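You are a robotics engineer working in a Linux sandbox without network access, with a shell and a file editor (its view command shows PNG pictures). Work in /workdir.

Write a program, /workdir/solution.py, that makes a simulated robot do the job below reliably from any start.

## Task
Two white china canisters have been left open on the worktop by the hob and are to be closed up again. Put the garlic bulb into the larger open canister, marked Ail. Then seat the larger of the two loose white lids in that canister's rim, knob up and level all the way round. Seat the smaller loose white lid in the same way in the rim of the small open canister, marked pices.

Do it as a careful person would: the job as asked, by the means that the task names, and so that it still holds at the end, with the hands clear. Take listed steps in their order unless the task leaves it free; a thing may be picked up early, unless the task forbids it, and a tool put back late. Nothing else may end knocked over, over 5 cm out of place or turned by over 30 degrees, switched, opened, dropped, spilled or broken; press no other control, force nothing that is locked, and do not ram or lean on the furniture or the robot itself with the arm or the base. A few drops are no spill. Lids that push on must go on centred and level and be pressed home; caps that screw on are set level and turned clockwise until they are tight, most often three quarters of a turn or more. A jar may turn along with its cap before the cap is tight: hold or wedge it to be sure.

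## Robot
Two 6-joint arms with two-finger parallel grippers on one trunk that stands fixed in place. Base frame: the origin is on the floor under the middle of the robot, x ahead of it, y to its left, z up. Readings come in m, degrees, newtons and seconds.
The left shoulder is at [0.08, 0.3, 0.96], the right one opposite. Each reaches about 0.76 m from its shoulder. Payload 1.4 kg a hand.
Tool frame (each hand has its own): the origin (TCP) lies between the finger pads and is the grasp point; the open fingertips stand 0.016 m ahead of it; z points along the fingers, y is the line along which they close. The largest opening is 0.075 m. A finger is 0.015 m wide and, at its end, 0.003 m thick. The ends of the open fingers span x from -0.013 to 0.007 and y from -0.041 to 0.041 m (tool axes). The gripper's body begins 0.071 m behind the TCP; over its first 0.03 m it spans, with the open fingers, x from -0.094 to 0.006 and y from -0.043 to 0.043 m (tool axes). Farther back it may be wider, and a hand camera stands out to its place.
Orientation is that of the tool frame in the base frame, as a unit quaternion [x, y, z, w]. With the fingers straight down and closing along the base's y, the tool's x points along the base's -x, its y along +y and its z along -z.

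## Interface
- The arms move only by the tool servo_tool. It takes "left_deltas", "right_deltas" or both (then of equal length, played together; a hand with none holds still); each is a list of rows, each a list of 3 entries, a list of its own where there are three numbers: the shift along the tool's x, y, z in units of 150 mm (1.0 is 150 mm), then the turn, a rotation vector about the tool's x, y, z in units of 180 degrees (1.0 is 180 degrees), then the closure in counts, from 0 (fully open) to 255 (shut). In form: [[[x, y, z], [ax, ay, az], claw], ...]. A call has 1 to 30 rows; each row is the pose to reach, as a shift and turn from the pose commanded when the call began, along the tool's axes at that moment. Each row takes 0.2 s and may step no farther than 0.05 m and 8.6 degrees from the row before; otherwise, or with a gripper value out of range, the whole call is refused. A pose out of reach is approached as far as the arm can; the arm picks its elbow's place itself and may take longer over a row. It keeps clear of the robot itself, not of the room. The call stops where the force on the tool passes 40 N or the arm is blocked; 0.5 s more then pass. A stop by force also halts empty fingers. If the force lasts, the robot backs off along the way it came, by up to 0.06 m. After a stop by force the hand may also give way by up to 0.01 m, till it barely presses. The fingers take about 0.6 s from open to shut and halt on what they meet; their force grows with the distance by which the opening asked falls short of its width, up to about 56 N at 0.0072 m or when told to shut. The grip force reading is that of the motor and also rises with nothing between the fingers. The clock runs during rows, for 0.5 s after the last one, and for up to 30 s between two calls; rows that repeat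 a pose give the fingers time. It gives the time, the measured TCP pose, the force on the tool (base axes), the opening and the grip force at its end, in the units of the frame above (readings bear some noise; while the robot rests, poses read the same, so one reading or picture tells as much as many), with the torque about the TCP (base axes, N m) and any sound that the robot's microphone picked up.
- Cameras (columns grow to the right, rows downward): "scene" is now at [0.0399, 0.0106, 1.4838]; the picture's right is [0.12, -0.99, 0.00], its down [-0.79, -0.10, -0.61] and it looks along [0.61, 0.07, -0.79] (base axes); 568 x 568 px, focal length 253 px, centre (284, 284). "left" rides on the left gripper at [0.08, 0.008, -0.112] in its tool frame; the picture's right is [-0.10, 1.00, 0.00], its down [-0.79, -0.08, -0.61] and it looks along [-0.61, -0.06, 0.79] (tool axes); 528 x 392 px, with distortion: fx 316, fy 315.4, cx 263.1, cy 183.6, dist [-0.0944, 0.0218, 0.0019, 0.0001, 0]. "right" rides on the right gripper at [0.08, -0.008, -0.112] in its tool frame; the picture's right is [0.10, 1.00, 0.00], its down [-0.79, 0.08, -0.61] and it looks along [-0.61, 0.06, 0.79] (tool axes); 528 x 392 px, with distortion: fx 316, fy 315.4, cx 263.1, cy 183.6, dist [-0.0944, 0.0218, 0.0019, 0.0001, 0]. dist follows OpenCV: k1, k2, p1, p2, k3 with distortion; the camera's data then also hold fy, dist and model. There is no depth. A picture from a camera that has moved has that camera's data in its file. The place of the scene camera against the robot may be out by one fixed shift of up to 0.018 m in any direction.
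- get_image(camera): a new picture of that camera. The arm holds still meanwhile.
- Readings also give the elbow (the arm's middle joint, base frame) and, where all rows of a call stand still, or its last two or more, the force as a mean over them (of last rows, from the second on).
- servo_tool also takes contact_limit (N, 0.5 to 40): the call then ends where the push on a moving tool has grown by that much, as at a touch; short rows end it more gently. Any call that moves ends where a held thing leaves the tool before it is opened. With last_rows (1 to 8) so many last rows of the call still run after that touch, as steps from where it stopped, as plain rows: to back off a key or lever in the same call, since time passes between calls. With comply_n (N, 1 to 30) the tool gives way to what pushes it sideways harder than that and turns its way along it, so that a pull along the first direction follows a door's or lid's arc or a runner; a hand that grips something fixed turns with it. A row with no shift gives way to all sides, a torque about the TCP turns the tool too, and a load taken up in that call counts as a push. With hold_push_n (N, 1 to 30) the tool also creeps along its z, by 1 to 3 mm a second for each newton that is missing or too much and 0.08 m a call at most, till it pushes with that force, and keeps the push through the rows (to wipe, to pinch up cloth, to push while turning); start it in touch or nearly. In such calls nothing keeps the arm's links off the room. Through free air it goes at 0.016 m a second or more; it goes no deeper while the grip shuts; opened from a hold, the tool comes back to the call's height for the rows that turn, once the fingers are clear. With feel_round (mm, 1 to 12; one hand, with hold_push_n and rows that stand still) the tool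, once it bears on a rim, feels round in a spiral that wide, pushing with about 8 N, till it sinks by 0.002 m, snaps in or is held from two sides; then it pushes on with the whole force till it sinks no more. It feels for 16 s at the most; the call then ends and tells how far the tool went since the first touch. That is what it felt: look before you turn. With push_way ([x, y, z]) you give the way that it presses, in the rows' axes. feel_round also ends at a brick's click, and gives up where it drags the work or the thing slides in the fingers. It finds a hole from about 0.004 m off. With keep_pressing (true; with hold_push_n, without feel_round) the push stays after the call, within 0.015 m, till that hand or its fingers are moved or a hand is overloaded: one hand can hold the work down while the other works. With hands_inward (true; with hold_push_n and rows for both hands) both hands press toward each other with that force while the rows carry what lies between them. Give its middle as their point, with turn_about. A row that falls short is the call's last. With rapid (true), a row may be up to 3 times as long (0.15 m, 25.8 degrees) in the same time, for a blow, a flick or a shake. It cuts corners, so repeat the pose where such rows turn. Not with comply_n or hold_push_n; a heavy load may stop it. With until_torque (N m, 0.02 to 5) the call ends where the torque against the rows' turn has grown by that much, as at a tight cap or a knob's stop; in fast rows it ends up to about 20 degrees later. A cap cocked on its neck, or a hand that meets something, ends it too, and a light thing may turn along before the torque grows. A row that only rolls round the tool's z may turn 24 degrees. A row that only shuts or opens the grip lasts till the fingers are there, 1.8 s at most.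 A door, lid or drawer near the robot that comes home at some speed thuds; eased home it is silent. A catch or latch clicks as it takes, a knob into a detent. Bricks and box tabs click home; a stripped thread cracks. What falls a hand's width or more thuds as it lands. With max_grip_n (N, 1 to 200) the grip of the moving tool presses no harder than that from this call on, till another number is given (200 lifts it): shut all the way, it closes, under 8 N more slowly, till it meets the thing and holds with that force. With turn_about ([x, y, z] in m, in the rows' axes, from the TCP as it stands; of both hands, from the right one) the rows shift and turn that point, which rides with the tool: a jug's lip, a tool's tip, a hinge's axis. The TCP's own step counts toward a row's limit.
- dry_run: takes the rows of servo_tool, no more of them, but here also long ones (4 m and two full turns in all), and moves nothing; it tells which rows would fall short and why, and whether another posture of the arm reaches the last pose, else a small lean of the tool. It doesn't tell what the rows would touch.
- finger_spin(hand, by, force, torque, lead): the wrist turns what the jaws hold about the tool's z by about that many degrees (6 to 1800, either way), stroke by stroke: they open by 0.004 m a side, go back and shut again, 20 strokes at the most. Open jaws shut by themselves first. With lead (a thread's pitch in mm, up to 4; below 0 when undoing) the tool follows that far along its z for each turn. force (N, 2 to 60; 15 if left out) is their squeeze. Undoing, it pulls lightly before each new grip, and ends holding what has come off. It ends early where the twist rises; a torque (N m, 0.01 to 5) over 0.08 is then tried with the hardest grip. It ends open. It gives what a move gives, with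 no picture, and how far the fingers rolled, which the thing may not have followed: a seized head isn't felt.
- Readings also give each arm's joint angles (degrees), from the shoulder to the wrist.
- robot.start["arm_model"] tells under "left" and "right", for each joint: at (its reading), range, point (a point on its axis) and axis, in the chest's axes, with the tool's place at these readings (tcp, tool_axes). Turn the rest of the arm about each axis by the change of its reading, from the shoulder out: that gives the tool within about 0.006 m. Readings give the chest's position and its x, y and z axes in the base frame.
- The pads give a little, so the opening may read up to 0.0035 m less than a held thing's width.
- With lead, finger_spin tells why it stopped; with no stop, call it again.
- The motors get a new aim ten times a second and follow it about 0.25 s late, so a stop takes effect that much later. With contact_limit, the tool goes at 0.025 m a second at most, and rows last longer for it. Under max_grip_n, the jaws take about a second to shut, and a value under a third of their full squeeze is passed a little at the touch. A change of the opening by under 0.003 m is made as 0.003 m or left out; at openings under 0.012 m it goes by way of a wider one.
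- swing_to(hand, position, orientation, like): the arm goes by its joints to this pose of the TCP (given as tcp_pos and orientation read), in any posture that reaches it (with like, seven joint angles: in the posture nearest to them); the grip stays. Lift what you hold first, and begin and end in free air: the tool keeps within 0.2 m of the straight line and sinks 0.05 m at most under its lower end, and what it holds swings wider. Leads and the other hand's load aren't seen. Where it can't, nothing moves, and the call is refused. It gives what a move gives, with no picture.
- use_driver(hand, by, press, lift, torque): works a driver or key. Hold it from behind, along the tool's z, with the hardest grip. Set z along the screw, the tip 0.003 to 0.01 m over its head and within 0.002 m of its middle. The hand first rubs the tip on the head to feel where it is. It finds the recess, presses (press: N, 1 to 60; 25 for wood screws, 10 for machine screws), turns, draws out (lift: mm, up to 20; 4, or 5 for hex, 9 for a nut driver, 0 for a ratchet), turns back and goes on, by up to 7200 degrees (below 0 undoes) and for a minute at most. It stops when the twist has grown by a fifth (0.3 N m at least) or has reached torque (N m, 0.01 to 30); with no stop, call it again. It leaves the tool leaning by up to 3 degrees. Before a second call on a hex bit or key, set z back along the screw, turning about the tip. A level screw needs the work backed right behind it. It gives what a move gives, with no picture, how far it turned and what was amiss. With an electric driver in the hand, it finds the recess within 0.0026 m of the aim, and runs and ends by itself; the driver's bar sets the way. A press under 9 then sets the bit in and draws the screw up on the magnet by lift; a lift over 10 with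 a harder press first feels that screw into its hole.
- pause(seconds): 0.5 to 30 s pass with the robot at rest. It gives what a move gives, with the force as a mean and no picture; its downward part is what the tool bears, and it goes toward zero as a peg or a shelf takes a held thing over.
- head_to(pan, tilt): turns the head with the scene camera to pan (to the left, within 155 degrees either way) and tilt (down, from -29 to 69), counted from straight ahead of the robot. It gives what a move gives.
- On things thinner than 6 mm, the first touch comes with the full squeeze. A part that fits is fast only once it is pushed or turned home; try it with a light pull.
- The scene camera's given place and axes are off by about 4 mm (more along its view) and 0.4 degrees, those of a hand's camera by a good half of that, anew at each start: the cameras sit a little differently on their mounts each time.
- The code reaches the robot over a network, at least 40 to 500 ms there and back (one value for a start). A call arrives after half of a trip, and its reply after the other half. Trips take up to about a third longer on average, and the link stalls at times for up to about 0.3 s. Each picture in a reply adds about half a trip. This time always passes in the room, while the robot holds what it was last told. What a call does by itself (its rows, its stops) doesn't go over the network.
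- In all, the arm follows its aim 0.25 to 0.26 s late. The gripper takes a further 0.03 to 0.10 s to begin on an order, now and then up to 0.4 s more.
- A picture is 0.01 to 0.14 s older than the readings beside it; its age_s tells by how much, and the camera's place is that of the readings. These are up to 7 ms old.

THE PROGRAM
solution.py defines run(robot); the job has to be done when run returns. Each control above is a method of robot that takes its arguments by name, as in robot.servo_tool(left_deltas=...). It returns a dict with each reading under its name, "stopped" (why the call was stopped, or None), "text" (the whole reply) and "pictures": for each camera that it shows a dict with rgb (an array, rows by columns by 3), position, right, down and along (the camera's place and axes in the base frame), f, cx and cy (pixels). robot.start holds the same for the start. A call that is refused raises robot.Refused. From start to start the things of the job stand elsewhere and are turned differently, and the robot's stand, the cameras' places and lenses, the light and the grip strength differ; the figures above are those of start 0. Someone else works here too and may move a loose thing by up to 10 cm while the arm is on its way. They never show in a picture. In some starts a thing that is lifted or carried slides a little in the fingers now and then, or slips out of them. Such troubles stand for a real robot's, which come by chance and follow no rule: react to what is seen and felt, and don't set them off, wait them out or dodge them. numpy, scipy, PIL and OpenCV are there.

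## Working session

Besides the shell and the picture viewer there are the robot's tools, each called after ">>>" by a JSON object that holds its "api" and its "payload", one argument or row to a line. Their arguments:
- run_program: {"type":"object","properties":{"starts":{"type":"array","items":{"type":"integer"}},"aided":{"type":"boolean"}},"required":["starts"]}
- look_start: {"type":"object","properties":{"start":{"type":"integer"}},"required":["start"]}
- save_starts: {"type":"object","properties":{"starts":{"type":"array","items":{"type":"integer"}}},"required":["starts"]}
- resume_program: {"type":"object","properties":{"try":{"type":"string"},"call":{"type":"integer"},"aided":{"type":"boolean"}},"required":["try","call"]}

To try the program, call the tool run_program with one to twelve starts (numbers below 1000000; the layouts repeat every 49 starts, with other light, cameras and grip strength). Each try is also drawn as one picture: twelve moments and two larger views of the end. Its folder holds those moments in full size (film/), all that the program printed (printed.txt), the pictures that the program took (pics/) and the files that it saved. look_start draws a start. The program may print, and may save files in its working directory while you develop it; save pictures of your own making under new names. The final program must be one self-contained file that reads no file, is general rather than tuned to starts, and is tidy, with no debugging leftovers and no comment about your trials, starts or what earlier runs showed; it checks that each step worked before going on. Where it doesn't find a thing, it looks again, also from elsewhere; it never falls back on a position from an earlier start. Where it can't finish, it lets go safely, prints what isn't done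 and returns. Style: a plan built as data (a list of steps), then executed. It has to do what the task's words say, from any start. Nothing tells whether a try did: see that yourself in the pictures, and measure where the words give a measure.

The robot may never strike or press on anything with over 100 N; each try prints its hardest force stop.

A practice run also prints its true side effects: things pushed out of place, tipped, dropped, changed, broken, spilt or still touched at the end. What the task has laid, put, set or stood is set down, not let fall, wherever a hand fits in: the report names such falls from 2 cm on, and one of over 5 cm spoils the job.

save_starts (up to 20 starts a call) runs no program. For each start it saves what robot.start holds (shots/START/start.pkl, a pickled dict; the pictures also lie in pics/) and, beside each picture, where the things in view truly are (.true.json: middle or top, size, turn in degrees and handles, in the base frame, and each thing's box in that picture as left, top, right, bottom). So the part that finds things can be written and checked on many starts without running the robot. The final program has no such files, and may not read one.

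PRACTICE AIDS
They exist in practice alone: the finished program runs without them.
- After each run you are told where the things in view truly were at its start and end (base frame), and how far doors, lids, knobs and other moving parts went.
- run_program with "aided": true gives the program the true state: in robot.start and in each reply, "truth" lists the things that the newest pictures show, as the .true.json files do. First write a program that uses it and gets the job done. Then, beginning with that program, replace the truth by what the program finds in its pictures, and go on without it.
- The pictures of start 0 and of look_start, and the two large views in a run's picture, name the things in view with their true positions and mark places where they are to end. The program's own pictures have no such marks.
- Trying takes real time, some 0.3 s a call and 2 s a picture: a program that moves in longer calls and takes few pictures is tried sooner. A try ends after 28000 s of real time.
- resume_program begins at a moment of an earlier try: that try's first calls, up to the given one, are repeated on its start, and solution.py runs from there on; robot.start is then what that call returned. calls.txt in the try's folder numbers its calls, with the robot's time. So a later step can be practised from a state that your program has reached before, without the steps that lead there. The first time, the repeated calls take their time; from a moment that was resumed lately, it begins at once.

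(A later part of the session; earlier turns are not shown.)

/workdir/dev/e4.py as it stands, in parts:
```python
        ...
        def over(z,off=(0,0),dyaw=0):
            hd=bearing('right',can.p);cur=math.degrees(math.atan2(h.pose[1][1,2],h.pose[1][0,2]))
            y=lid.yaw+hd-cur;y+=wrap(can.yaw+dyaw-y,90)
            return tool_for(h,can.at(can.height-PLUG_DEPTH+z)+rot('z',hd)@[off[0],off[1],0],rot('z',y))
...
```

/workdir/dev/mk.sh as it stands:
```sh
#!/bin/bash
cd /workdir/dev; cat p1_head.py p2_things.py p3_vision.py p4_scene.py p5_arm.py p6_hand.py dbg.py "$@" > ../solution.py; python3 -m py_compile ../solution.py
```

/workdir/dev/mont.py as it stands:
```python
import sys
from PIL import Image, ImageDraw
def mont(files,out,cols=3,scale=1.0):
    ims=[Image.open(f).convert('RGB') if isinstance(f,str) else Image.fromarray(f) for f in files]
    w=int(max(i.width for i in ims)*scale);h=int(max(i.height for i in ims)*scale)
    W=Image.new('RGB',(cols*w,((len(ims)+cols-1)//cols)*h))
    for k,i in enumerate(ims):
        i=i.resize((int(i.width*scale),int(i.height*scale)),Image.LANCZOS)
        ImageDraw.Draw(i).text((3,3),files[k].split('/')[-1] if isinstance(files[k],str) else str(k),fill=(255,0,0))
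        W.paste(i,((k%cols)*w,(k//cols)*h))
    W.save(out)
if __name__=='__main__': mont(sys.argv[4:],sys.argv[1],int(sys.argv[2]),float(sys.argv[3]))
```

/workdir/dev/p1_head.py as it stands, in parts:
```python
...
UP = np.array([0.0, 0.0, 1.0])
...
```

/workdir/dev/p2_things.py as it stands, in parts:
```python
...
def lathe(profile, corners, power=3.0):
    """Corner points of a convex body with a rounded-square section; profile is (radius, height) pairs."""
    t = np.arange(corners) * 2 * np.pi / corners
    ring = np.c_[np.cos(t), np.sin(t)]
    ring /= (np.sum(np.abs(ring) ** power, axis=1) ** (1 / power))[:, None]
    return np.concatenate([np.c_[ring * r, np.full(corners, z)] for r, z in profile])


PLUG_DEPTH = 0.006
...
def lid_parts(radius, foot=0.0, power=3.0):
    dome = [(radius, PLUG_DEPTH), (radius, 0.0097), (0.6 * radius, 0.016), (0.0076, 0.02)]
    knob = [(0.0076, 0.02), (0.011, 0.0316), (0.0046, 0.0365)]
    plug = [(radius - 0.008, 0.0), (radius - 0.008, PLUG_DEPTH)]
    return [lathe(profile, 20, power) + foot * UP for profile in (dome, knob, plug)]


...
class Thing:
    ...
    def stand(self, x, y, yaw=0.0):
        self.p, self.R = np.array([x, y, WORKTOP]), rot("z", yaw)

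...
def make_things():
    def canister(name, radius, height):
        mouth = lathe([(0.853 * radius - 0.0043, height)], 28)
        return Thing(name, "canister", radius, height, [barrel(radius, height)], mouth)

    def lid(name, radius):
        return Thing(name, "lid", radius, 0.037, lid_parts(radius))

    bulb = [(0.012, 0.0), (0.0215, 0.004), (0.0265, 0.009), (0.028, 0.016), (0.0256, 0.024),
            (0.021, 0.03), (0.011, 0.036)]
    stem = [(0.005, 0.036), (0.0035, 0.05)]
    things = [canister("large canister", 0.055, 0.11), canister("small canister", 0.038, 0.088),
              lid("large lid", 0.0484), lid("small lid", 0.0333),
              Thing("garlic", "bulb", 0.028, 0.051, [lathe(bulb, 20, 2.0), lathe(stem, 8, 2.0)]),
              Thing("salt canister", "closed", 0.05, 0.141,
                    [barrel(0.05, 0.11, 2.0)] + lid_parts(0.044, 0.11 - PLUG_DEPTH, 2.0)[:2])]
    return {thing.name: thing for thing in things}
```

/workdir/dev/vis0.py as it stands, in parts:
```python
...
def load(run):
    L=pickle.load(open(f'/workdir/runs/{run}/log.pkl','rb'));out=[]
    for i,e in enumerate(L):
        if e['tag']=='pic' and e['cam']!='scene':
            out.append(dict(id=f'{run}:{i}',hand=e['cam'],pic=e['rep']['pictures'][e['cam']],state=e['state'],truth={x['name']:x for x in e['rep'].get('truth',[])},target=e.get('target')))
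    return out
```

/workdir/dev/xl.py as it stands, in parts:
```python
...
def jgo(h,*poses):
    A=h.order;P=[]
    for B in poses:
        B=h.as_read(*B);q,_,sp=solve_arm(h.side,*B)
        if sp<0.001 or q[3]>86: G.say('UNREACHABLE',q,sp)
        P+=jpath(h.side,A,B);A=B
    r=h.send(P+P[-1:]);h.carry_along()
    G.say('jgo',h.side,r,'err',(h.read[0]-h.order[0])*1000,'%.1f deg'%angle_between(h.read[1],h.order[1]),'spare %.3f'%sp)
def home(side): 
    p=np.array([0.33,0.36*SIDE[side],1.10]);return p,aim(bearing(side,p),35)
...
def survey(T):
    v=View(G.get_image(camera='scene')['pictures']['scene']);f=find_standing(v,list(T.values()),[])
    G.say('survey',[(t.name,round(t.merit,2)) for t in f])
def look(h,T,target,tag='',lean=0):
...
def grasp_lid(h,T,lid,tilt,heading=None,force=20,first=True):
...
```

```bash
cd /workdir/dev; cat dbg.py xl.py e4.py
```

```text
import pickle
NAMES={'large canister':'garlic canister','small canister':'spice canister','large lid':'garlic canister lid','small lid':'spice canister lid','garlic':'garlic bulb','salt canister':'salt canister'}
np.set_printoptions(precision=1,suppress=True,linewidth=170)
class Spy:
    """records all calls"""
    def __init__(s,robot):
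        s._r=robot;s.start=robot.start;s.Refused=robot.Refused;s.log=[('start',{},robot.start)];s.truth={};s.out=open('dbg.txt','w');s.n=0;s.t=0;s.see(robot.start)
    def see(s,rep):
        for x in rep.get('truth',[]): s.truth[x['name']]=x
        s.t=rep.get('time',s.t)
    def __getattr__(s,name):
        def call(**k):
            rep=getattr(s._r,name)(**k);s.log.append((name,k,rep));s.see(rep);return rep
        return call
    def say(s,*a):
        print('[%d %.0fs]'%(len(s.log)-1,s.t),*a,file=s.out,flush=True)
    def tr(s,name):
        x=s.truth[NAMES[name]];return '%s yaw %d tilt %d z %s'%(x['centre'],x['yaw'],x['tilt'],x['foot_top_z'])
    def draw(s,view,things,tag):
        im=np.ascontiguousarray(view.rgb.astype(np.uint8));im[view.open<0.5]//=2
        im=cv2.resize(im,None,fx=2,fy=2,interpolation=cv2.INTER_CUBIC)
        for t,(P,N,_) in outlines(view,[t for t in things if t.p is not None],[],3).items():
            for u in view.project(P): cv2.circle(im,(int(u[0]*2+1),int(u[1]*2+1)),1,(255,0,0),-1)
        if view.rgb.shape[0]<500: im=im[::-1,::-1]
        cv2.imwrite('d%03d_%s.jpg'%(len(s.log)-1,tag.replace(' ','_')),im[...,::-1],[cv2.IMWRITE_JPEG_QUALITY,85])
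    def save(s):
        pickle.dump(s.log,open('log.pkl','wb'));s.out.close()
def jpath(side,A,B,step=0.03):
    q0=solve_arm(side,*A)[0];q1=solve_arm(side,*B)[0]
    for n in range(1,80):
        P=[arm_pose(side,q0+(q1-q0)*(0.5-0.5*math.cos(math.pi*i/n))) for i in range(n+1)]
        if all(norm(a[0]-b[0])<step*1.4 and angle_between(a[1],b[1])<7.5 for a,b in zip(P,P[1:])): break
    return P[1:]
def jgo(h,*poses):
    A=h.order;P=[]
    for B in poses:
        B=h.as_read(*B);q,_,sp=solve_arm(h.side,*B)
        if sp<0.001 or q[3]>86: G.say('UNREACHABLE',q,sp)
        P+=jpath(h.side,A,B);A=B
    r=h.send(P+P[-1:]);h.carry_along()
    G.say('jgo',h.side,r,'err',(h.read[0]-h.order[0])*1000,'%.1f deg'%angle_between(h.read[1],h.order[1]),'spare %.3f'%sp)
def home(side): 
    p=np.array([0.33,0.36*SIDE[side],1.10]);return p,aim(bearing(side,p),35)
def setup(robot):
    global G
    G=robot=Spy(robot);H={s:Hand(robot,s) for s in SIDE};T=make_things()
    for h in H.values():
        p,R=h.order;P=h.line_to(np.array([p[0]-0.03,p[1],0.99]),aim(0,5));P+=jpath(h.side,P[-1],home(h.side));h.send(P)
    survey(T);return robot,H,T
def survey(T):
    v=View(G.get_image(camera='scene')['pictures']['scene']);f=find_standing(v,list(T.values()),[])
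    G.say('survey',[(t.name,round(t.merit,2)) for t in f])
def look(h,T,target,tag='',lean=0):
    v=h.picture();h.carry_along()
    if h.load is not None:
        fit_outlines(v,{h.load:leeway(0.005,0.005,8,10) if h.load.kind=='lid' else leeway(0.005,0.005,0,0)},[],reaches=(14,10,7,5,4,3,2.5,2.5));h.take(h.load)
    st=[t for t in T.values() if t.p is not None and t is not h.load];oth=[h.load] if h.load else []
    p,R=h.pose;pivot=p+R@WRIST
    if h.load is None: line_up(v,st,oth,pivot,not h.sighted)
    fit_outlines(v,{t:leeway(0.003,0.003*(lean>0 and t is target),lean*(t is target),4 if t.kind in('lid','canister') else 0) for t in st},oth,leeway(0.01,0.01,3,3) if not h.sighted else leeway(0.004,0.004,1,1),pivot)
    h.learn(v);h.carry_along();v.p,v.R=h.pose[0]+h.pose[1]@(h.mount[0]+h.mount_error),h.pose[1]@h.mount[1]
    G.say('look',tag,target.name,'match %.2f shown %.2f'%(target.match,target.shown),'shift',h.shift*1000,'twist',np.degrees(turn_of(h.twist)),'mount',h.mount_error*1000,'' if h.load is None else 'load %.2f %.2f knob %s lean %.1f'%(h.load.match,h.load.shown,1000*(h.load_pose[0]+h.load_pose[1]@[0,0,0.031]),h.load.lean))
    G.draw(v,list(T.values()),tag)
def settle(h,p,R,tol=0.0012,n=3):
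    for i in range(n):
        if norm(h.pose[0]-p)<tol and angle_between(h.pose[1],R)<1.5: break
        r=h.nudge(p,R);G.say('  nudge',r,'left',(h.pose[0]-p)*1000,'order-read',(h.order[0]-h.read[0])*1000,'F',h.force)
    h.carry_along()
def grasp_lid(h,T,lid,tilt,heading=None,force=20,first=True):
    hd=bearing(h.side,lid.p) if heading is None else heading
    R=aim(hd+wrap(lid.yaw-hd,90),tilt)
    if first:
        jgo(h,(lid.at(0.031)-0.06*R[:,2]+0.05*UP,aim(hd+wrap(lid.yaw-hd,90),30)));look(h,T,lid,'far')
        if lid.match<0.5:
            survey(T);jgo(h,(lid.at(0.031)-0.06*R[:,2]+0.05*UP,aim(hd+wrap(lid.yaw-hd,90),30)));look(h,T,lid,'far')
        R=aim(hd+wrap(lid.yaw-hd,90),tilt)
    settle(h,lid.at(0.033)-0.03*R[:,2],R,n=1);look(h,T,lid,'near')
    h.closure=100
    settle(h,lid.at(0.031)-0.002*R[:,2],R);look(h,T,lid,'at')
    G.say('knob in tool',h.pose[1].T@(lid.at(0.031)-h.pose[0])*1000)
    h.set_opening(0,rows=5,max_grip_n=force);G.say('opening',h.opening,G.log[-1][2][h.side+'_grip_force']);h.take(lid)
    h.nudge(h.pose[0]+0.03*UP,h.pose[1]);look(h,T,lid,'lifted');G.say('truth',G.tr(lid.name),'est',lid.at(0.0185)*1000,lid.yaw)
def tool_for(h,p,R):
    Rt=R@h.load_pose[1].T;return p-Rt@h.load_pose[0],Rt
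def run(robot):
    try:
        robot,H,T=setup(robot);h=H['right'];lid=T['large lid'];can=T['large canister']
        grasp_lid(h,T,lid,45)
        def over(z,off=(0,0),dyaw=0):
            hd=bearing('right',can.p);cur=math.degrees(math.atan2(h.pose[1][1,2],h.pose[1][0,2]))
            y=lid.yaw+hd-cur;y+=wrap(can.yaw+dyaw-y,90)
            return tool_for(h,can.at(can.height-PLUG_DEPTH+z)+rot('z',hd)@[off[0],off[1],0],rot('z',y))
        p,R=h.pose;jgo(h,(p+0.12*UP-0.03*R[:,2],R),over(0.05));look(h,T,can,'high')
        for off,dyaw in (((0,0),0),((0,0),40),((0,0.003),0),((0,0.006),0),((-0.004,0),0)):
            G.say('=== ',off,dyaw,'can',G.tr(can.name))
            settle(h,*over(0.016,off,dyaw));look(h,T,can,'low')
            settle(h,*over(0.014,off,dyaw));look(h,T,can,'low2')
            G.say('est off',(lid.p-can.at(can.height-PLUG_DEPTH))*1000,'truth',G.tr(lid.name))
            p,R=over(-0.008,off,dyaw);r=h.nudge(p,R,step=0.003,contact_limit=6);G.say('down',r,h.force,'pos',(h.pose[0]-over(0)[0])*1000)
            look(h,T,can,'down');G.say('est off',(lid.p-can.at(can.height-PLUG_DEPTH))*1000,'truth',G.tr(lid.name))
            h.set_opening(0.045);h.load=None;G.get_image(camera='right');G.say('released',G.tr(lid.name))
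            h.set_opening(0,rows=5,max_grip_n=20);h.take(lid);h.nudge(h.pose[0]+0.03*UP,h.pose[1]);look(h,T,can,'again')
    finally: G.save()
```

```bash
cd /workdir/runs/008_start2; python3 ../../dev/mont.py /tmp/m.png 2 0.75 d007_near.jpg d010_at.jpg d013_lifted.jpg d015_high.jpg; cat calls.txt | head -20 | cut -c1-250
```

```text
1 3.0 s servo_tool
2 6.0 s servo_tool
3 6.1 s get_image
4 15.4 s servo_tool
5 15.5 s get_image
6 20.9 s servo_tool
7 21.0 s get_image
8 22.4 s servo_tool
9 23.4 s servo_tool
10 23.5 s get_image
11 27.4 s servo_tool
12 28.6 s servo_tool
13 28.7 s get_image
14 31.1 s servo_tool
15 31.2 s get_image
16 34.7 s servo_tool
17 35.7 s servo_tool
18 35.8 s get_image
19 37.6 s servo_tool
20 38.6 s servo_tool
```

View /tmp/m.png

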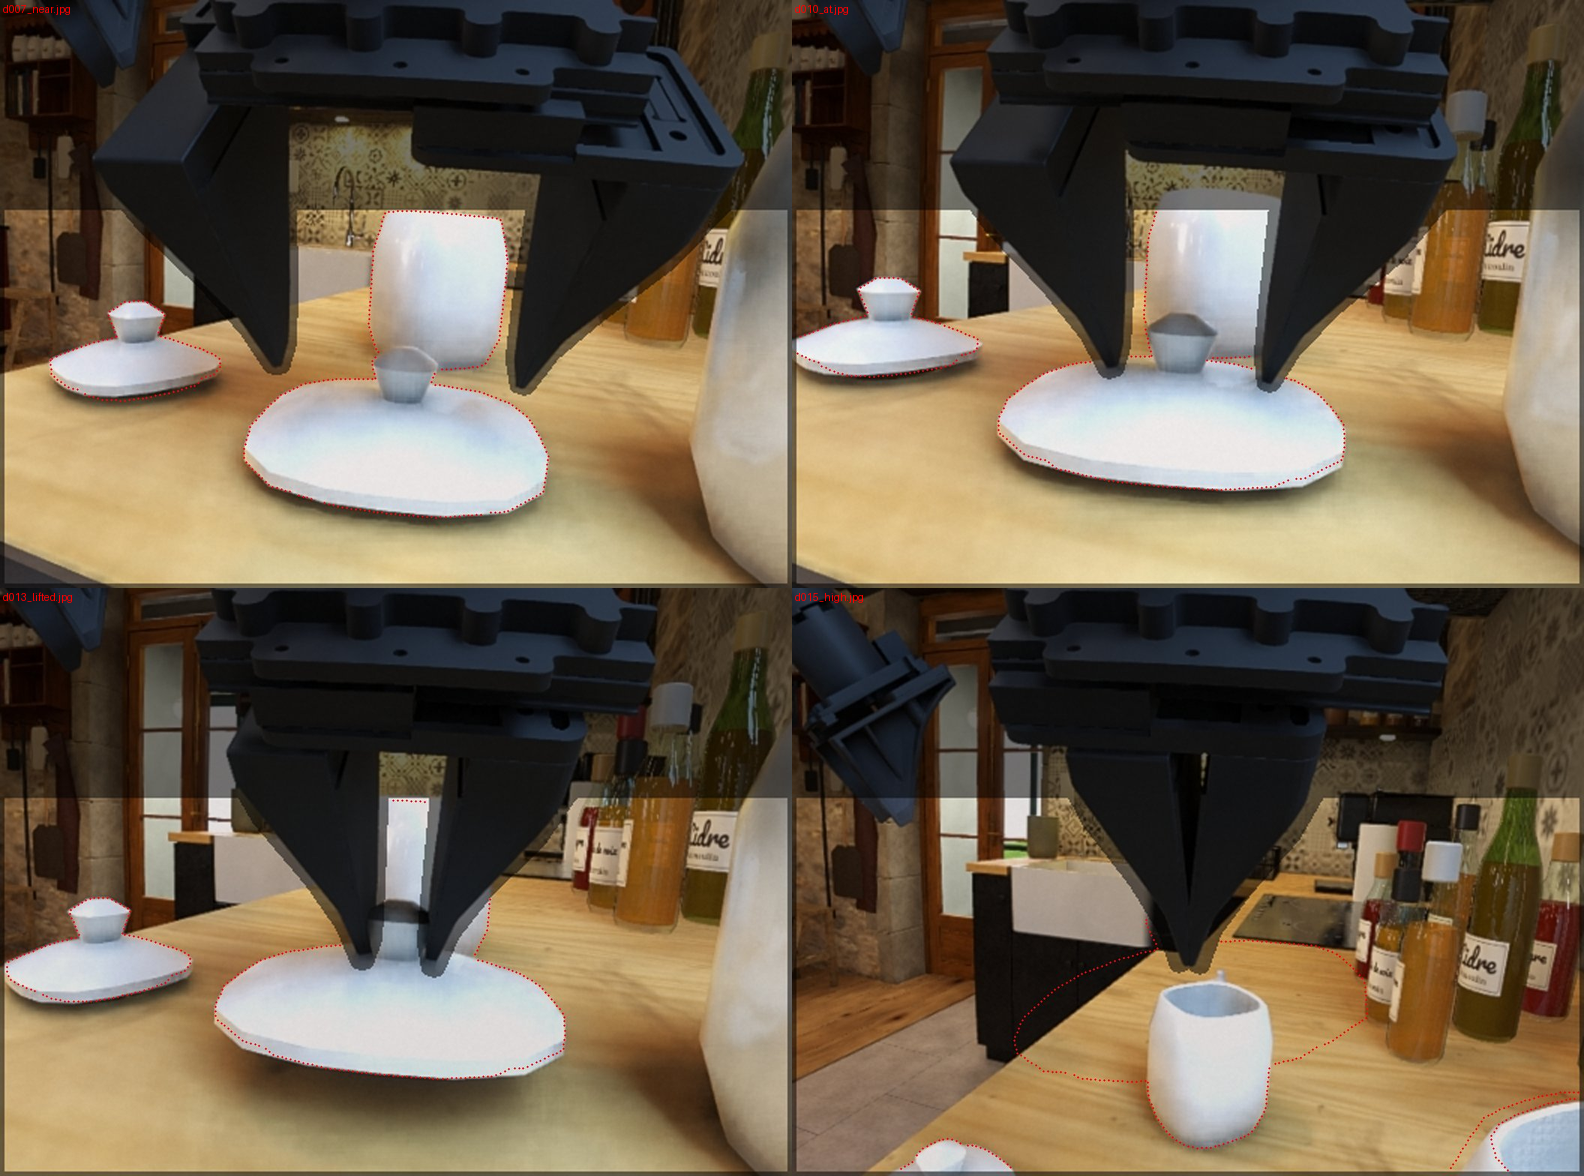

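```bash
cd /workdir/runs/008_start2; python3 -c "
import pickle
L=pickle.load(open('log.pkl','rb'))
for i in (11,12,14):
    n,k,r=L[i]; print(i,n,{a:b for a,b in k.items() if 'deltas' not in a}); print(r['text']); print([ (x['name'],x['centre']) for x in r.get('truth',[])])
print(L[14][1])
"; cat printed.txt | tail -30; ls film
```

```text
11 servo_tool {'max_grip_n': 20}
time: 27.4
left_tcp_pos: [0.3287, 0.3587, 1.0966]
left_orientation: [-0.105, 0.95, 0.032, 0.291]
left_force: [0.3, -0.5, -1.9]
left_mean force: [0.33, -0.52, -1.18]
left_torque: [-0.01, 0.08, -0.01]
left_opening: 0.075
left_grip_force: 0.1
left_joint angles: [-12.2, -15.8, 0.0, 94.7, 67.0, 90.3, 0.3]
left_elbow: [0.009, 0.2889, 1.2141]
right_tcp_pos: [0.4365, 0.0275, 0.9376]
right_orientation: [-0.427, 0.813, 0.169, 0.359]
right_force: [-2.2, -1.1, 2.0]
right_mean force: [-1.38, -1.48, 0.51]
right_torque: [-0.06, -0.03, -0.01]
right_opening: 0.0172
right_grip_force: 16.7
right_joint angles: [38.7, 21.1, 0.0, 99.2, 13.9, 79.6, -12.4]
right_elbow: [0.15, -0.228, 1.2058]
right joints allow a turn about the tool's z of: [130.0, -100.0]
chest position: [0.0, -0.0001, 0.9599]
chest axes: [[1.0, 0.0, 0.0], [0.0, 1.0, 0.0], [0.0, 0.0, 1.0]]
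head pan, tilt: [9.2, 58.9]
[('garlic bulb', [0.63, 0.288, 0.926]), ('garlic canister', [0.523, -0.097, 0.955]), ('garlic canister lid', [0.436, 0.022, 0.919]), ('spice canister lid', [0.352, 0.124, 0.918]), ('spice canister', [0.52, 0.136, 0.944]), ('dishwasher program dial', [0.459, -0.102, 0.777]), ('salt canister', [0.747, -0.069, 0.955]), ('bottle of apple juice', [0.745, 0.124, 1.0]), ('salt canister lid', [0.747, -0.069, 1.022]), ('bottle of walnut oil', [0.79, 0.186, 0.985]), ('bottle of white wine', [0.87, -0.002, 1.035]), ('bottle of cider', [0.865, 0.119, 1.045])]
12 servo_tool {}
time: 28.6
left_tcp_pos: [0.3287, 0.3587, 1.0966]
left_orientation: [-0.105, 0.95, 0.032, 0.291]
left_force: [0.2, -0.5, -1.3]
left_torque: [-0.01, 0.03, 0.02]
left_opening: 0.075
left_grip_force: 0.0
left_joint angles: [-12.2, -15.8, 0.0, 94.7, 67.0, 90.3, 0.3]
left_elbow: [0.009, 0.2889, 1.2141]
right_tcp_pos: [0.435, 0.0266, 0.9526]
right_orientation: [-0.429, 0.819, 0.166, 0.344]
right_force: [0.3, -0.2, -3.1]
right_torque: [0.04, -0.05, 0.0]
right_opening: 0.0172
right_grip_force: 16.3
right_joint angles: [38.7, 21.0, 0.0, 94.6, 20.4, 79.7, -12.4]
right_elbow: [0.149, -0.2277, 1.2061]
right joints allow a turn about the tool's z of: [130.0, -100.0]
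chest position: [0.0, -0.0001, 0.9599]
chest axes: [[1.0, 0.0, 0.0], [0.0, 1.0, 0.0], [0.0, 0.0, 1.0]]
head pan, tilt: [9.2, 58.9]
[('garlic bulb', [0.63, 0.288, 0.926]), ('garlic canister', [0.523, -0.097, 0.955]), ('garlic canister lid', [0.435, 0.021, 0.933]), ('spice canister lid', [0.352, 0.124, 0.918]), ('spice canister', [0.52, 0.136, 0.944]), ('dishwasher program dial', [0.459, -0.102, 0.777]), ('salt canister', [0.747, -0.069, 0.955]), ('bottle of apple juice', [0.745, 0.124, 1.0]), ('salt canister lid', [0.747, -0.069, 1.022]), ('bottle of walnut oil', [0.79, 0.186, 0.985]), ('bottle of white wine', [0.87, -0.002, 1.035]), ('bottle of cider', [0.865, 0.119, 1.045])]
14 servo_tool {}
time: 31.1
left_tcp_pos: [0.3288, 0.3586, 1.0967]
left_orientation: [-0.105, 0.95, 0.033, 0.291]
left_force: [0.2, -0.1, -1.4]
left_torque: [0.01, 0.0, 0.01]
left_opening: 0.075
left_grip_force: 0.0
left_joint angles: [-12.2, -15.8, 0.0, 94.7, 67.0, 90.3, 0.3]
left_elbow: [0.009, 0.2889, 1.2141]
right_tcp_pos: [0.4245, 0.0113, 1.0803]
right_orientation: [-0.429, 0.821, 0.166, 0.34]
right_force: [0.3, 0.1, 0.4]
right_torque: [0.0, 0.02, 0.02]
right_opening: 0.0
right_grip_force: 8.1
right_joint angles: [37.9, 18.7, 0.0, 68.0, 49.9, 79.0, -13.0]
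right_elbow: [0.143, -0.2361, 1.2099]
right joints allow a turn about the tool's z of: [130.0, -100.0]
chest position: [0.0, -0.0001, 0.9599]
chest axes: [[1.0, 0.0, 0.0], [0.0, 1.0, 0.0], [0.0, 0.0, 1.0]]
head pan, tilt: [9.2, 58.9]
stopped in row 5 (right hand): the held thing left the tool; the commanded pose is now the measured one
[('garlic bulb', [0.63, 0.288, 0.926]), ('garlic canister', [0.523, -0.097, 0.955]), ('garlic canister lid', [0.432, 0.02, 0.918]), ('spice canister lid', [0.352, 0.124, 0.918]), ('spice canister', [0.52, 0.136, 0.944]), ('dishwasher program dial', [0.459, -0.102, 0.777]), ('salt canister lid', [0.747, -0.069, 1.022]), ('bottle of apple juice', [0.745, 0.124, 1.0]), ('salt canister', [0.747, -0.069, 0.955]), ('bottle of walnut oil', [0.79, 0.186, 0.985])]
{'right_deltas': [[[-0.061943288277025756, -0.009289144180473356, -0.05370552906333838], [-0.00017066672801315351, 0.000789814429230476, 0.0001846681892828509], 255], [[-0.21257781111629817, -0.028155833807796064, -0.20975579449735396], [-0.0006272082233873608, 0.0028500369986643927, 0.00067971602050732], 255], [[-0.3724059782481986, -0.03985358193363336, -0.4304271607838461], [-0.0012108803768987144, 0.005381332449290748, 0.0013147337662585028], 255], [[-0.47744918678861714, -0.039353554507395264, -0.627946989682931], [-0.0016986343633902251, 0.007416630067100112, 0.0018471099156101459], 255], [[-0.511362223941481, -0.03673549162736579, -0.7071486191524238], [-0.0018885909647539374, 0.008191040376774488, 0.002054847961325219], 255], [[-0.509532599650983, -0.04811476937665601, -0.7063833300185001], [0.001214433901593235, 0.009389184642684728, 0.005514849140503777], 255], [[-0.5040896573022825, -0.08161467717689774, -0.7044732561900736], [0.010430053557299113, 0.012762928332776646, 0.01569592151261705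], 255], [[-0.4951907312899275, -0.135370310550158, -0.7024707700541204], [0.02546520919033965, 0.01769024601109408, 0.03200660759797408], 255], [[-0.4831492382539186, -0.20643123947695158, -0.7018162500333821], [0.04579508441845606, 0.023261002715223068, 0.05348369701577499], 255], [[-0.4684732320384382, -0.2909761584630039, -0.7039764139719705], [0.07062721774124626, 0.028443950826592686, 0.0788396430117307], 255], [[-0.45187151009994125, -0.3845650553658805, -0.7100984897686514], [0.09888210699889005, 0.03227890891165808, 0.10654674670464478], 255], [[-0.43422021658680393, -0.4823909453808264, -0.7207448009368889], [0.12920847730518847, 0.03406064638571647, 0.1349592079144677], 255], [[-0.4164984177837678, -0.5795148271503505, -0.7357283441978528], [0.1600433690524114, 0.03348053679910254, 0.16246052209719056], 255], [[-0.39970441829557174, -0.6710962540672857, -0.7540527514261997], [0.18971505202765562, 0.030696375001402623, 0.18761082793919043], 255], [[-0.38476391669985427, -0.752636363552394, -0.7739730027189624], [0.21657348993276723, 0.02631100945223509, 0.20926222610451833], 255], [[-0.37244658722921065, -0.8202213146302475, -0.7932024974553435], [0.2391231887141905, 0.021257349196565002, 0.22661408347074688], 255], [[-0.36331437404948597, -0.8707211829877253, -0.809265468634908], [0.25613191626362025, 0.01660877178228447, 0.23919607248867478], 255], [[-0.3577180785031944, -0.901900651160603, -0.8199385600993936], [0.26669857574945227, 0.01335394353912173, 0.24679023639043374], 255], [[-0.35583527486827854, -0.9124386242097976, -0.8236800056847517], [0.2702808597771971, 0.012186034843020523, 0.2493256911219284], 255], [[-0.35583527486827854, -0.9124386242097976, -0.8236800056847517], [0.2702808597771971, 0.012186034843020523, 0.2493256911219284], 255]]}
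00_0s.png
01_6s.png
02_21s.png
03_27s.png
04_41s.png
05_53s.png
06_65s.png
07_77s.png
08_88s.png
09_93s.png
10_104s.png
11_114s.png
```

View /workdir/runs/008_start2/d013_lifted.jpg

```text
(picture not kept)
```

```bash
cd /workdir/dev; python3 - <<'E'
s=open('p2_things.py').read()
s=s.replace("""    plug = [(radius - 0.008, 0.0), (radius - 0.008, PLUG_DEPTH)]
    return [lathe(profile, 20, power) + foot * UP for profile in (dome, knob, plug)]""","""    return [lathe(profile, 20, power) + foot * UP for profile in (dome, knob)]""")
s=s.replace("PLUG_DEPTH, 2.0)[:2])]","PLUG_DEPTH, 2.0))]")
open('p2_things.py','w').write(s)
s=open('e4.py').read()
s=s.replace("""        grasp_lid(h,T,lid,45)
""","""""")
s=s.replace("""        p,R=h.pose;jgo(h,(p+0.12*UP-0.03*R[:,2],R),over(0.05));look(h,T,can,'high')
""","""        for k in range(3):
            grasp_lid(h,T,lid,45,force=20)
            p,R=h.pose;jgo(h,(p+0.12*UP-0.03*R[:,2],R),over(0.05))
            if h.opening>0.008: break
            h.load=None;h.closure=0;lid.stand(*lid.p[:2],lid.yaw);jgo(h,home('right'));survey(T)
        look(h,T,can,'high')
""")
s=s.replace("(((0,0),0),((0,0),40),((0,0.003),0),((0,0.006),0),((-0.004,0),0))","(((0,0),0),((0,0),40),((0,0.003),0),((0,0.006),0),((-0.005,0),0),((-0.009,0),0))")
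open('e4.py','w').write(s)
E
./mk.sh xl.py e4.py
```

```text
(no output)
```

>>> {"api": "run_program", "payload": {
  "starts": [2],
  "aided": true
}}

```text
start 2: the program ran to its end; ended at 152 s after 118 calls; force stops 0; side effects: none; picture: runs/009_start2/film.png
truly, at the start (base frame, m): garlic bulb middle [0.63, 0.288, 0.926], turned 53.0 degrees; garlic canister middle [0.523, -0.097, 0.955], turned 78.0 degrees; garlic canister lid middle [0.434, 0.024, 0.918], turned 56.0 degrees; spice canister lid middle [0.352, 0.124, 0.918], turned 113.0 degrees; spice canister middle [0.52, 0.136, 0.944], turned 179.0 degrees; dishwasher program dial middle [0.459, -0.102, 0.777], turned to 0.0 degrees (shut 0.0, open 240.0); dishwasher power button middle [0.423, -0.053, 0.771], slid to -0.0 (shut 0.0, open 0.002); salt canister middle [0.747, -0.069, 0.955], turned -135.0 degrees; salt canister lid middle [0.747, -0.069, 1.022], turned -135.0 degrees
truly, at the end (base frame, m): garlic bulb middle [0.63, 0.288, 0.926], turned 53.0 degrees; garlic canister middle [0.523, -0.097, 0.955], turned 79.0 degrees; garlic canister lid middle [0.518, -0.092, 1.022], turned 85.0 degrees; spice canister lid middle [0.352, 0.124, 0.918], turned 113.0 degrees; spice canister middle [0.52, 0.136, 0.944], turned 179.0 degrees; salt canister lid middle [0.747, -0.069, 1.022], turned -135.0 degrees; salt canister middle [0.747, -0.069, 0.955], turned -135.0 degrees; dishwasher program dial middle [0.459, -0.102, 0.777], turned to 0.0 degrees (shut 0.0, open 240.0); bottle of apple juice middle [0.745, 0.124, 1.0], turned -164.0 degrees; bottle of white wine middle [0.87, -0.002, 1.035], turned -154.0 degrees; bottle of walnut oil middle [0.79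, 0.186, 0.985], turned -110.0 degrees; bottle of cider middle [0.865, 0.119, 1.045], turned -109.0 degrees
truly, parts that move: dishwasher program dial turns from 0 (shut) to 240 (open) degrees: 0 at the start, 0 to 0 on the way, 0 at the end; dishwasher power button slides from 0 (shut) to 2 (open) mm: -0 at the start, -0 to -0 on the way, -0 at the end
```

```bash
cd /workdir/runs/009_start2; grep -v nudge dbg.txt | cut -c1-230 | sed 's/mount \[[^]]*\]//'
```

```text
[3 6s] survey [('large canister', np.float64(0.77)), ('small canister', np.float64(0.82)), ('salt canister', np.float64(0.89)), ('large lid', np.float64(0.93)), ('small lid', np.float64(0.93)), ('garlic', np.float64(0.94))]
[4 15s] jgo right None err [-1.  -4.7  0.7] 0.8 deg spare 0.040
[5 15s] look far large lid match 0.98 shown 0.67 shift [13.4 12.4 -3.4] twist [-1.3  1.2  1.4]  
[7 21s] look near large lid match 0.97 shown 0.91 shift [13.7 14.2 -3.6] twist [-1.5  1.7  0.9]  
[10 24s] look at large lid match 0.97 shown 0.80 shift [13.7 13.1 -3.2] twist [-1.1  1.7  1.2]  
[10 24s] knob in tool [-0.9  2.   3.5]
[11 27s] opening 0.0172 16.1
[13 29s] look lifted large lid match 0.93 shown 0.83 shift [15.  13.7 -4. ] twist [-1.2  1.9  1.1]  load 0.93 0.83 knob [2.1 0.  3. ] lean 2.0
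[13 29s] truth [0.435, 0.021, 0.932] yaw 56 tilt 2 z [0.912, 0.953] est [444.9  39.  932.1] 55.87712070962751
[14 31s] jgo right stopped in row 6 (right hand): the held thing left the tool; the commanded pose is now the measured one err [0. 0. 0.] 0.0 deg spare 0.019
[15 35s] jgo right None err [ 2.7 -0.6  1.6] 0.5 deg spare 0.125
[16 35s] survey [('large canister', np.float64(0.76)), ('small canister', np.float64(0.81)), ('salt canister', np.float64(0.9)), ('large lid', np.float64(0.94)), ('small lid', np.float64(0.94)), ('garlic', np.float64(0.94))]
[17 44s] jgo right None err [-0.6 -3.   1.9] 0.7 deg spare 0.062
[18 44s] look far large lid match 0.98 shown 0.68 shift [13.8 13.  -3.2] twist [-1.5  1.   1.3]  
[20 46s] look near large lid match 0.98 shown 0.96 shift [13.7 14.7 -3.3] twist [-1.8  1.4  1. ]  
[23 49s] look at large lid match 0.94 shown 0.85 shift [13.7 13.  -3.1] twist [-1.1  1.5  1.6]  
[23 49s] knob in tool [-2.6  3.3  2.8]
[24 52s] opening 0.0172 16.2
[26 54s] look lifted large lid match 0.12 shown 0.82 shift [13.8 12.9 -2.7] twist [-1.1  1.7  1.4]  load 0.12 0.82 knob [ 1.5 -2.6  3.1] lean 10.8
[26 54s] truth [0.424, 0.015, 0.92] yaw 63 tilt 0 z [0.901, 0.938] est [433.   31.  932.5] 66.11120028552375
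[26 54s] UNREACHABLE [ 34.5  49.8  13.8  86.5 -41.3  33.9] -0.007817069585947745
[27 59s] jgo right None err [-2.7  2.8 -7.3] 1.3 deg spare -0.008
[28 59s] look high large canister match 0.48 shown 0.21 shift [15.4 14.6 -5.9] twist [-0.3  1.7  0.2]  load 0.26 0.88 knob [ 3.5 -6.8  3.6] lean 2.1
[28 59s] ===  (0, 0) 0 can [0.523, -0.097, 0.955] yaw 78 tilt 0 z [0.9, 1.01]
[32 63s] look low large canister match 0.72 shown 0.17 shift [16.8 13.3 -5.5] twist [-0.2  1.6  0.3]  load 0.43 0.90 knob [ 7.8 -1.5  8.7] lean 9.0
[36 69s] look low2 large canister match 0.01 shown 0.08 shift [18.1 11.7 -5.4] twist [0.7 2.1 0.2]  load 0.87 0.93 knob [ 8.9  0.  12.1] lean 3.3
[36 69s] est off [ 5.3 -3.4  3.3] truth [0.513, -0.089, 1.033] yaw 82 tilt 3 z [1.012, 1.055]
[37 70s] down stopped in row 2 (right hand): the force on the tool changed by as much as was asked; the commanded pose now lies on the row's line, as far along as the tool got [-5.7  0.1 -4.2] pos [ 3.1 -5.1  5.6]
[38 70s] look down large canister match 0.18 shown 0.10 shift [17.7  9.3 -9. ] twist [0.6 1.9 0.9]  load 0.88 0.93 knob [ 8.9  0.  12.1] lean 3.0
[38 70s] est off [ 2.4 -8.6  1.9] truth [0.513, -0.09, 1.036] yaw 81 tilt 3 z [1.014, 1.058]
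[40 73s] released [0.518, -0.092, 1.022] yaw 85 tilt 1 z [1.003, 1.042]
[43 78s] look again large canister match 0.00 shown 0.13 shift [ 17.5   9.  -10. ] twist [0.1 2.2 1.3]  load 0.10 0.76 knob [14.5 -4.4 15.5] lean 5.9
[43 78s] ===  (0, 0) 40 can [0.523, -0.097, 0.955] yaw 79 tilt 0 z [0.9, 1.01]
[47 83s] look low large canister match 0.32 shown 0.06 shift [ 12.1  12.1 -12.1] twist [ 0.8  1.9 -0.3]  load 0.19 0.63 knob [23.1 -8.7 15.4] lean 9.9
[51 86s] look low2 large canister match 0.11 shown 0.03 shift [  9.4  13.6 -12.9] twist [ 0.9  1.6 -1.8]  load 0.20 0.58 knob [29.2 -4.9 18.4] lean 11.6
[51 86s] est off [-5.5 -1.9 11.8] truth [0.518, -0.092, 1.022] yaw 85 tilt 1 z [1.003, 1.042]
[52 87s] down out of reach [-1.2 -1.6 -0.7] pos [-25.5   8.1   8.5]
[53 87s] look down large canister match 0.50 shown 0.02 shift [  5.4  13.1 -18. ] twist [ 0.6 -0.1 -2.1]  load 0.23 0.57 knob [ 31.  -12.4  15.1] lean 10.3
[53 87s] est off [-11.5  -0.8   6.8] truth [0.518, -0.092, 1.022] yaw 85 tilt 1 z [1.003, 1.042]
[55 89s] released [0.518, -0.092, 1.022] yaw 85 tilt 1 z [1.003, 1.042]
[58 94s] look again large canister match 0.32 shown 0.06 shift [  3.2   6.7 -18.8] twist [ 0.1 -0.7 -1.7]  load 0.23 0.55 knob [ 33.5 -16.2  11.5] lean 13.2
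[58 94s] ===  (0, 0.003) 0 can [0.523, -0.097, 0.955] yaw 79 tilt 0 z [0.9, 1.01]
[62 99s] look low large canister match 0.33 shown 0.02 shift [  3.3   6.8 -23.1] twist [ 0.7 -0.9 -1.4]  load 0.19 0.53 knob [37.7 -7.6  5.6] lean 10.3
[66 102s] look low2 large canister match 0.83 shown 0.01 shift [  2.4   4.8 -25.7] twist [ 1.  -1.2 -1.6]  load 0.22 0.50 knob [46.2 -7.1  4. ] lean 15.8
[66 102s] est off [-5.6 -6.1  5.9] truth [0.518, -0.092, 1.022] yaw 85 tilt 1 z [1.003, 1.042]
[67 103s] down stopped in row 3 (right hand): the force on the tool changed by as much as was asked; the commanded pose now lies on the row's line, as far along as the tool got [-1.9 -0.5  0.4] pos [-12.6 -14.1  13.7]
[68 103s] look down large canister match 0.00 shown 0.01 shift [  2.7   4.2 -27.8] twist [ 1.1 -1.8 -1.6]  load 0.23 0.49 knob [48.  -8.3  2.3] lean 19.8
[68 103s] est off [-4.1 -6.6  8.1] truth [0.518, -0.092, 1.022] yaw 85 tilt 1 z [1.003, 1.042]
[70 105s] released [0.518, -0.092, 1.022] yaw 85 tilt 1 z [1.003, 1.042]
[73 110s] look again large canister match 0.00 shown 0.01 shift [  4.    4.2 -30.5] twist [ 1.4 -2.5 -1.2]  load 0.24 0.48 knob [50.6 -9.8  1.3] lean 21.8
[73 110s] ===  (0, 0.006) 0 can [0.523, -0.097, 0.955] yaw 79 tilt 0 z [0.9, 1.01]
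[77 113s] look low large canister match 0.00 shown 0.02 shift [  5.7   3.8 -31.8] twist [ 1.4 -3.1 -1. ]  load 0.24 0.48 knob [50.4 -8.5 -1.9] lean 25.5
[81 116s] look low2 large canister match 0.96 shown 0.01 shift [  4.6   3.9 -31.4] twist [ 1.5 -3.  -0.7]  load 0.24 0.49 knob [48.4 -9.6 -2. ] lean 24.3
[81 116s] est off [-5.6 -4.2  8.5] truth [0.518, -0.092, 1.022] yaw 85 tilt 1 z [1.003, 1.042]
[82 117s] down out of reach [-0.8 -0.6  0.5] pos [-11.2 -14.4  16.3]
[83 117s] look down large canister match 1.00 shown 0.00 shift [  6.2   3.3 -31. ] twist [ 1.5 -3.1 -0.6]  load 0.25 0.48 knob [ 46.7 -10.8  -2.4] lean 23.5
[83 117s] est off [-5.2 -3.8  8.7] truth [0.518, -0.092, 1.022] yaw 85 tilt 1 z [1.003, 1.042]
[85 119s] released [0.518, -0.092, 1.022] yaw 85 tilt 1 z [1.003, 1.042]
[88 124s] look again large canister match 0.99 shown 0.01 shift [  7.3   3.5 -30.4] twist [ 1.3 -3.2 -0.6]  load 0.24 0.48 knob [ 46.5 -12.   -4.1] lean 23.4
[88 124s] ===  (-0.005, 0) 0 can [0.523, -0.097, 0.955] yaw 79 tilt 0 z [0.9, 1.01]
[92 127s] look low large canister match 0.97 shown 0.01 shift [  8.2   4.  -30. ] twist [ 1.2 -3.1 -0.6]  load 0.24 0.48 knob [ 46.2 -12.4  -4.6] lean 22.6
[96 130s] look low2 large canister match 0.97 shown 0.01 shift [  8.6   4.2 -30. ] twist [ 1.2 -3.1 -0.6]  load 0.25 0.48 knob [ 43.5 -13.   -4.3] lean 22.1
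[96 130s] est off [-5.8 -3.6 10.2] truth [0.518, -0.092, 1.022] yaw 85 tilt 1 z [1.003, 1.042]
[97 131s] down out of reach [-0.7 -0.5  0.2] pos [-14.  -11.4  13.6]
[98 131s] look down large canister match 0.99 shown 0.01 shift [ 10.    4.9 -28.9] twist [ 1.  -3.  -0.5]  load 0.26 0.50 knob [ 43.5 -12.9  -5.5] lean 23.5
[98 131s] est off [-5.7 -2.1  9.5] truth [0.518, -0.092, 1.022] yaw 85 tilt 1 z [1.003, 1.042]
[100 133s] released [0.518, -0.092, 1.022] yaw 85 tilt 1 z [1.003, 1.042]
[103 138s] look again large canister match 0.98 shown 0.01 shift [ 10.2   5.2 -28.3] twist [ 0.9 -3.  -0.6]  load 0.24 0.49 knob [ 46.  -11.4  -7.4] lean 25.0
[103 138s] ===  (-0.009, 0) 0 can [0.523, -0.097, 0.955] yaw 79 tilt 0 z [0.9, 1.01]
[107 140s] look low large canister match 0.99 shown 0.01 shift [ 11.4   4.9 -27.9] twist [ 0.8 -2.9 -0.5]  load 0.26 0.49 knob [ 44.3 -11.4  -7. ] lean 24.4
[111 143s] look low2 large canister match 0.96 shown 0.01 shift [ 13.1   7.  -25.6] twist [ 0.5 -2.9 -0.2]  load 0.27 0.48 knob [46.3 -8.9 -7.9] lean 27.0
[111 143s] est off [-7.5 -5.7  3.2] truth [0.518, -0.092, 1.022] yaw 85 tilt 1 z [1.003, 1.042]
[112 145s] down stopped in row 2 (right hand): the force on the tool changed by as much as was asked; the commanded pose now lies on the row's line, as far along as the tool got [8.6 4.4 4.2] pos [-29.1 -14.9   4.8]
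[113 145s] look down large canister match 0.98 shown 0.02 shift [ 14.3   8.5 -24.7] twist [ 0.2 -2.7 -0. ]  load 0.25 0.50 knob [ 41.  -12.8  -4.8] lean 20.5
[113 145s] est off [-6.6 -1.2 -0.8] truth [0.518, -0.092, 1.022] yaw 85 tilt 1 z [1.003, 1.042]
[115 147s] released [0.518, -0.092, 1.022] yaw 85 tilt 1 z [1.003, 1.042]
[118 152s] look again large canister match 0.13 shown 0.10 shift [ 13.6   9.2 -26.6] twist [ 0.6 -2.6 -0.3]  load 0.63 0.46 knob [ 46.5 -20.9  10.8] lean 2.0
```

```bash
cd /workdir/runs/009_start2; python3 ../../dev/mont.py /tmp/m.png 3 0.5 d023_at.jpg d026_lifted.jpg d028_high.jpg d032_low.jpg d036_low2.jpg d038_down.jpg; python3 -c "
import pickle,numpy as np
L=pickle.load(open('log.pkl','rb'))
for i in range(10,44):
    n,k,r=L[i]
    t=[x for x in r.get('truth',[]) if x['name']=='garlic canister lid']
    print(i,n,r.get('right_tcp_pos'),r.get('right_opening'),r.get('right_grip_force'),r.get('right_force'),[(x['centre'],x['tilt']) for x in t],(r['stopped'] or '')[:60])
"
```

```text
10 get_image None None None None [([0.434, 0.024, 0.918], 0)] 
11 servo_tool [0.4378, 0.0285, 0.9414] 0.0172 16.1 [-0.2, -2.2, 1.1] [([0.437, 0.022, 0.919], 0)] 
12 servo_tool [0.4364, 0.0276, 0.9556] 0.0172 16.9 [0.5, -0.6, -3.0] [([0.435, 0.021, 0.932], 2)] 
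13 get_image None None None None [([0.435, 0.021, 0.932], 2)] 
14 servo_tool [0.4249, 0.0111, 1.0895] 0.0 0.0 [0.3, 2.6, 0.0] [([0.424, 0.018, 0.918], 0)] stopped in row 6 (right hand): the held thing left the tool;
15 servo_tool [0.3219, -0.3796, 1.1077] 0.0746 0.1 [1.6, -0.1, 2.7] [([0.424, 0.018, 0.918], 0)] 
16 get_image None None None None [([0.424, 0.018, 0.918], 0)] 
17 servo_tool [0.4039, -0.0162, 1.0309] 0.0746 0.0 [-3.8, -2.7, -3.5] [([0.424, 0.018, 0.918], 0)] 
18 get_image None None None None [([0.424, 0.018, 0.918], 0)] 
19 servo_tool [0.4162, 0.0077, 0.9536] 0.0746 0.0 [2.0, 2.1, 0.2] [([0.424, 0.018, 0.918], 0)] 
20 get_image None None None None [([0.424, 0.018, 0.918], 0)] 
21 servo_tool [0.4266, 0.0198, 0.9454] 0.0595 0.1 [1.6, 0.5, 1.5] [([0.424, 0.018, 0.918], 0)] 
22 servo_tool [0.4263, 0.0212, 0.9371] 0.0476 0.0 [-1.8, -1.6, 1.0] [([0.424, 0.018, 0.918], 0)] 
23 get_image None None None None [([0.424, 0.018, 0.918], 0)] 
24 servo_tool [0.4269, 0.0219, 0.9369] 0.0172 16.2 [-1.8, -2.2, -0.2] [([0.427, 0.017, 0.919], 0)] 
25 servo_tool [0.4248, 0.0205, 0.9534] 0.0172 16.9 [4.3, 2.0, -2.4] [([0.425, 0.015, 0.919], 0)] 
26 get_image None None None None [([0.424, 0.015, 0.92], 0)] 
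27 servo_tool [0.5128, -0.095, 1.0816] 0.0172 17.7 [2.1, 1.9, 1.0] [([0.514, -0.102, 1.047], 13)] 
28 get_image None None None None [([0.514, -0.102, 1.047], 13)] 
29 servo_tool [0.523, -0.0909, 1.0666] 0.017 17.3 [0.9, 1.5, 0.5] [([0.524, -0.099, 1.032], 13)] 
30 servo_tool [0.5228, -0.0909, 1.0661] 0.017 17.0 [0.7, 0.0, -1.0] [([0.524, -0.099, 1.032], 13)] 
31 servo_tool [0.5224, -0.0892, 1.0658] 0.017 17.5 [-0.5, -0.9, -0.2] [([0.524, -0.099, 1.032], 13)] 
32 get_image None None None None [([0.524, -0.099, 1.032], 13)] 
33 servo_tool [0.512, -0.0863, 1.0676] 0.017 16.8 [-6.3, -0.8, -4.3] [([0.51, -0.086, 1.039], 2)] 
34 servo_tool [0.5148, -0.0899, 1.0654] 0.017 17.4 [-3.3, 0.8, -2.6] [([0.513, -0.089, 1.037], 3)] 
35 servo_tool [0.5154, -0.0899, 1.0622] 0.017 16.5 [4.9, 1.5, 2.8] [([0.513, -0.089, 1.033], 3)] 
36 get_image None None None None [([0.513, -0.089, 1.033], 3)] 
37 servo_tool [0.5143, -0.0906, 1.0639] 0.017 17.5 [-5.7, 0.1, -4.2] [([0.513, -0.09, 1.036], 3)] stopped in row 2 (right hand): the force on the tool changed
38 get_image None None None None [([0.513, -0.09, 1.036], 3)] 
39 servo_tool [0.5142, -0.0904, 1.0641] 0.045 0.1 [0.9, -0.1, 0.4] [([0.518, -0.092, 1.022], 1)] 
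40 get_image None None None None [([0.518, -0.092, 1.022], 1)] 
41 servo_tool [0.5142, -0.0905, 1.064] 0.0006 0.1 [-3.6, 0.2, -2.7] [([0.518, -0.092, 1.022], 1)] 
42 servo_tool [0.5175, -0.0889, 1.0791] 0.0006 0.0 [-4.8, -0.9, -2.5] [([0.518, -0.092, 1.022], 1)] 
43 get_image None None None None [([0.518, -0.092, 1.022], 1)] 
```

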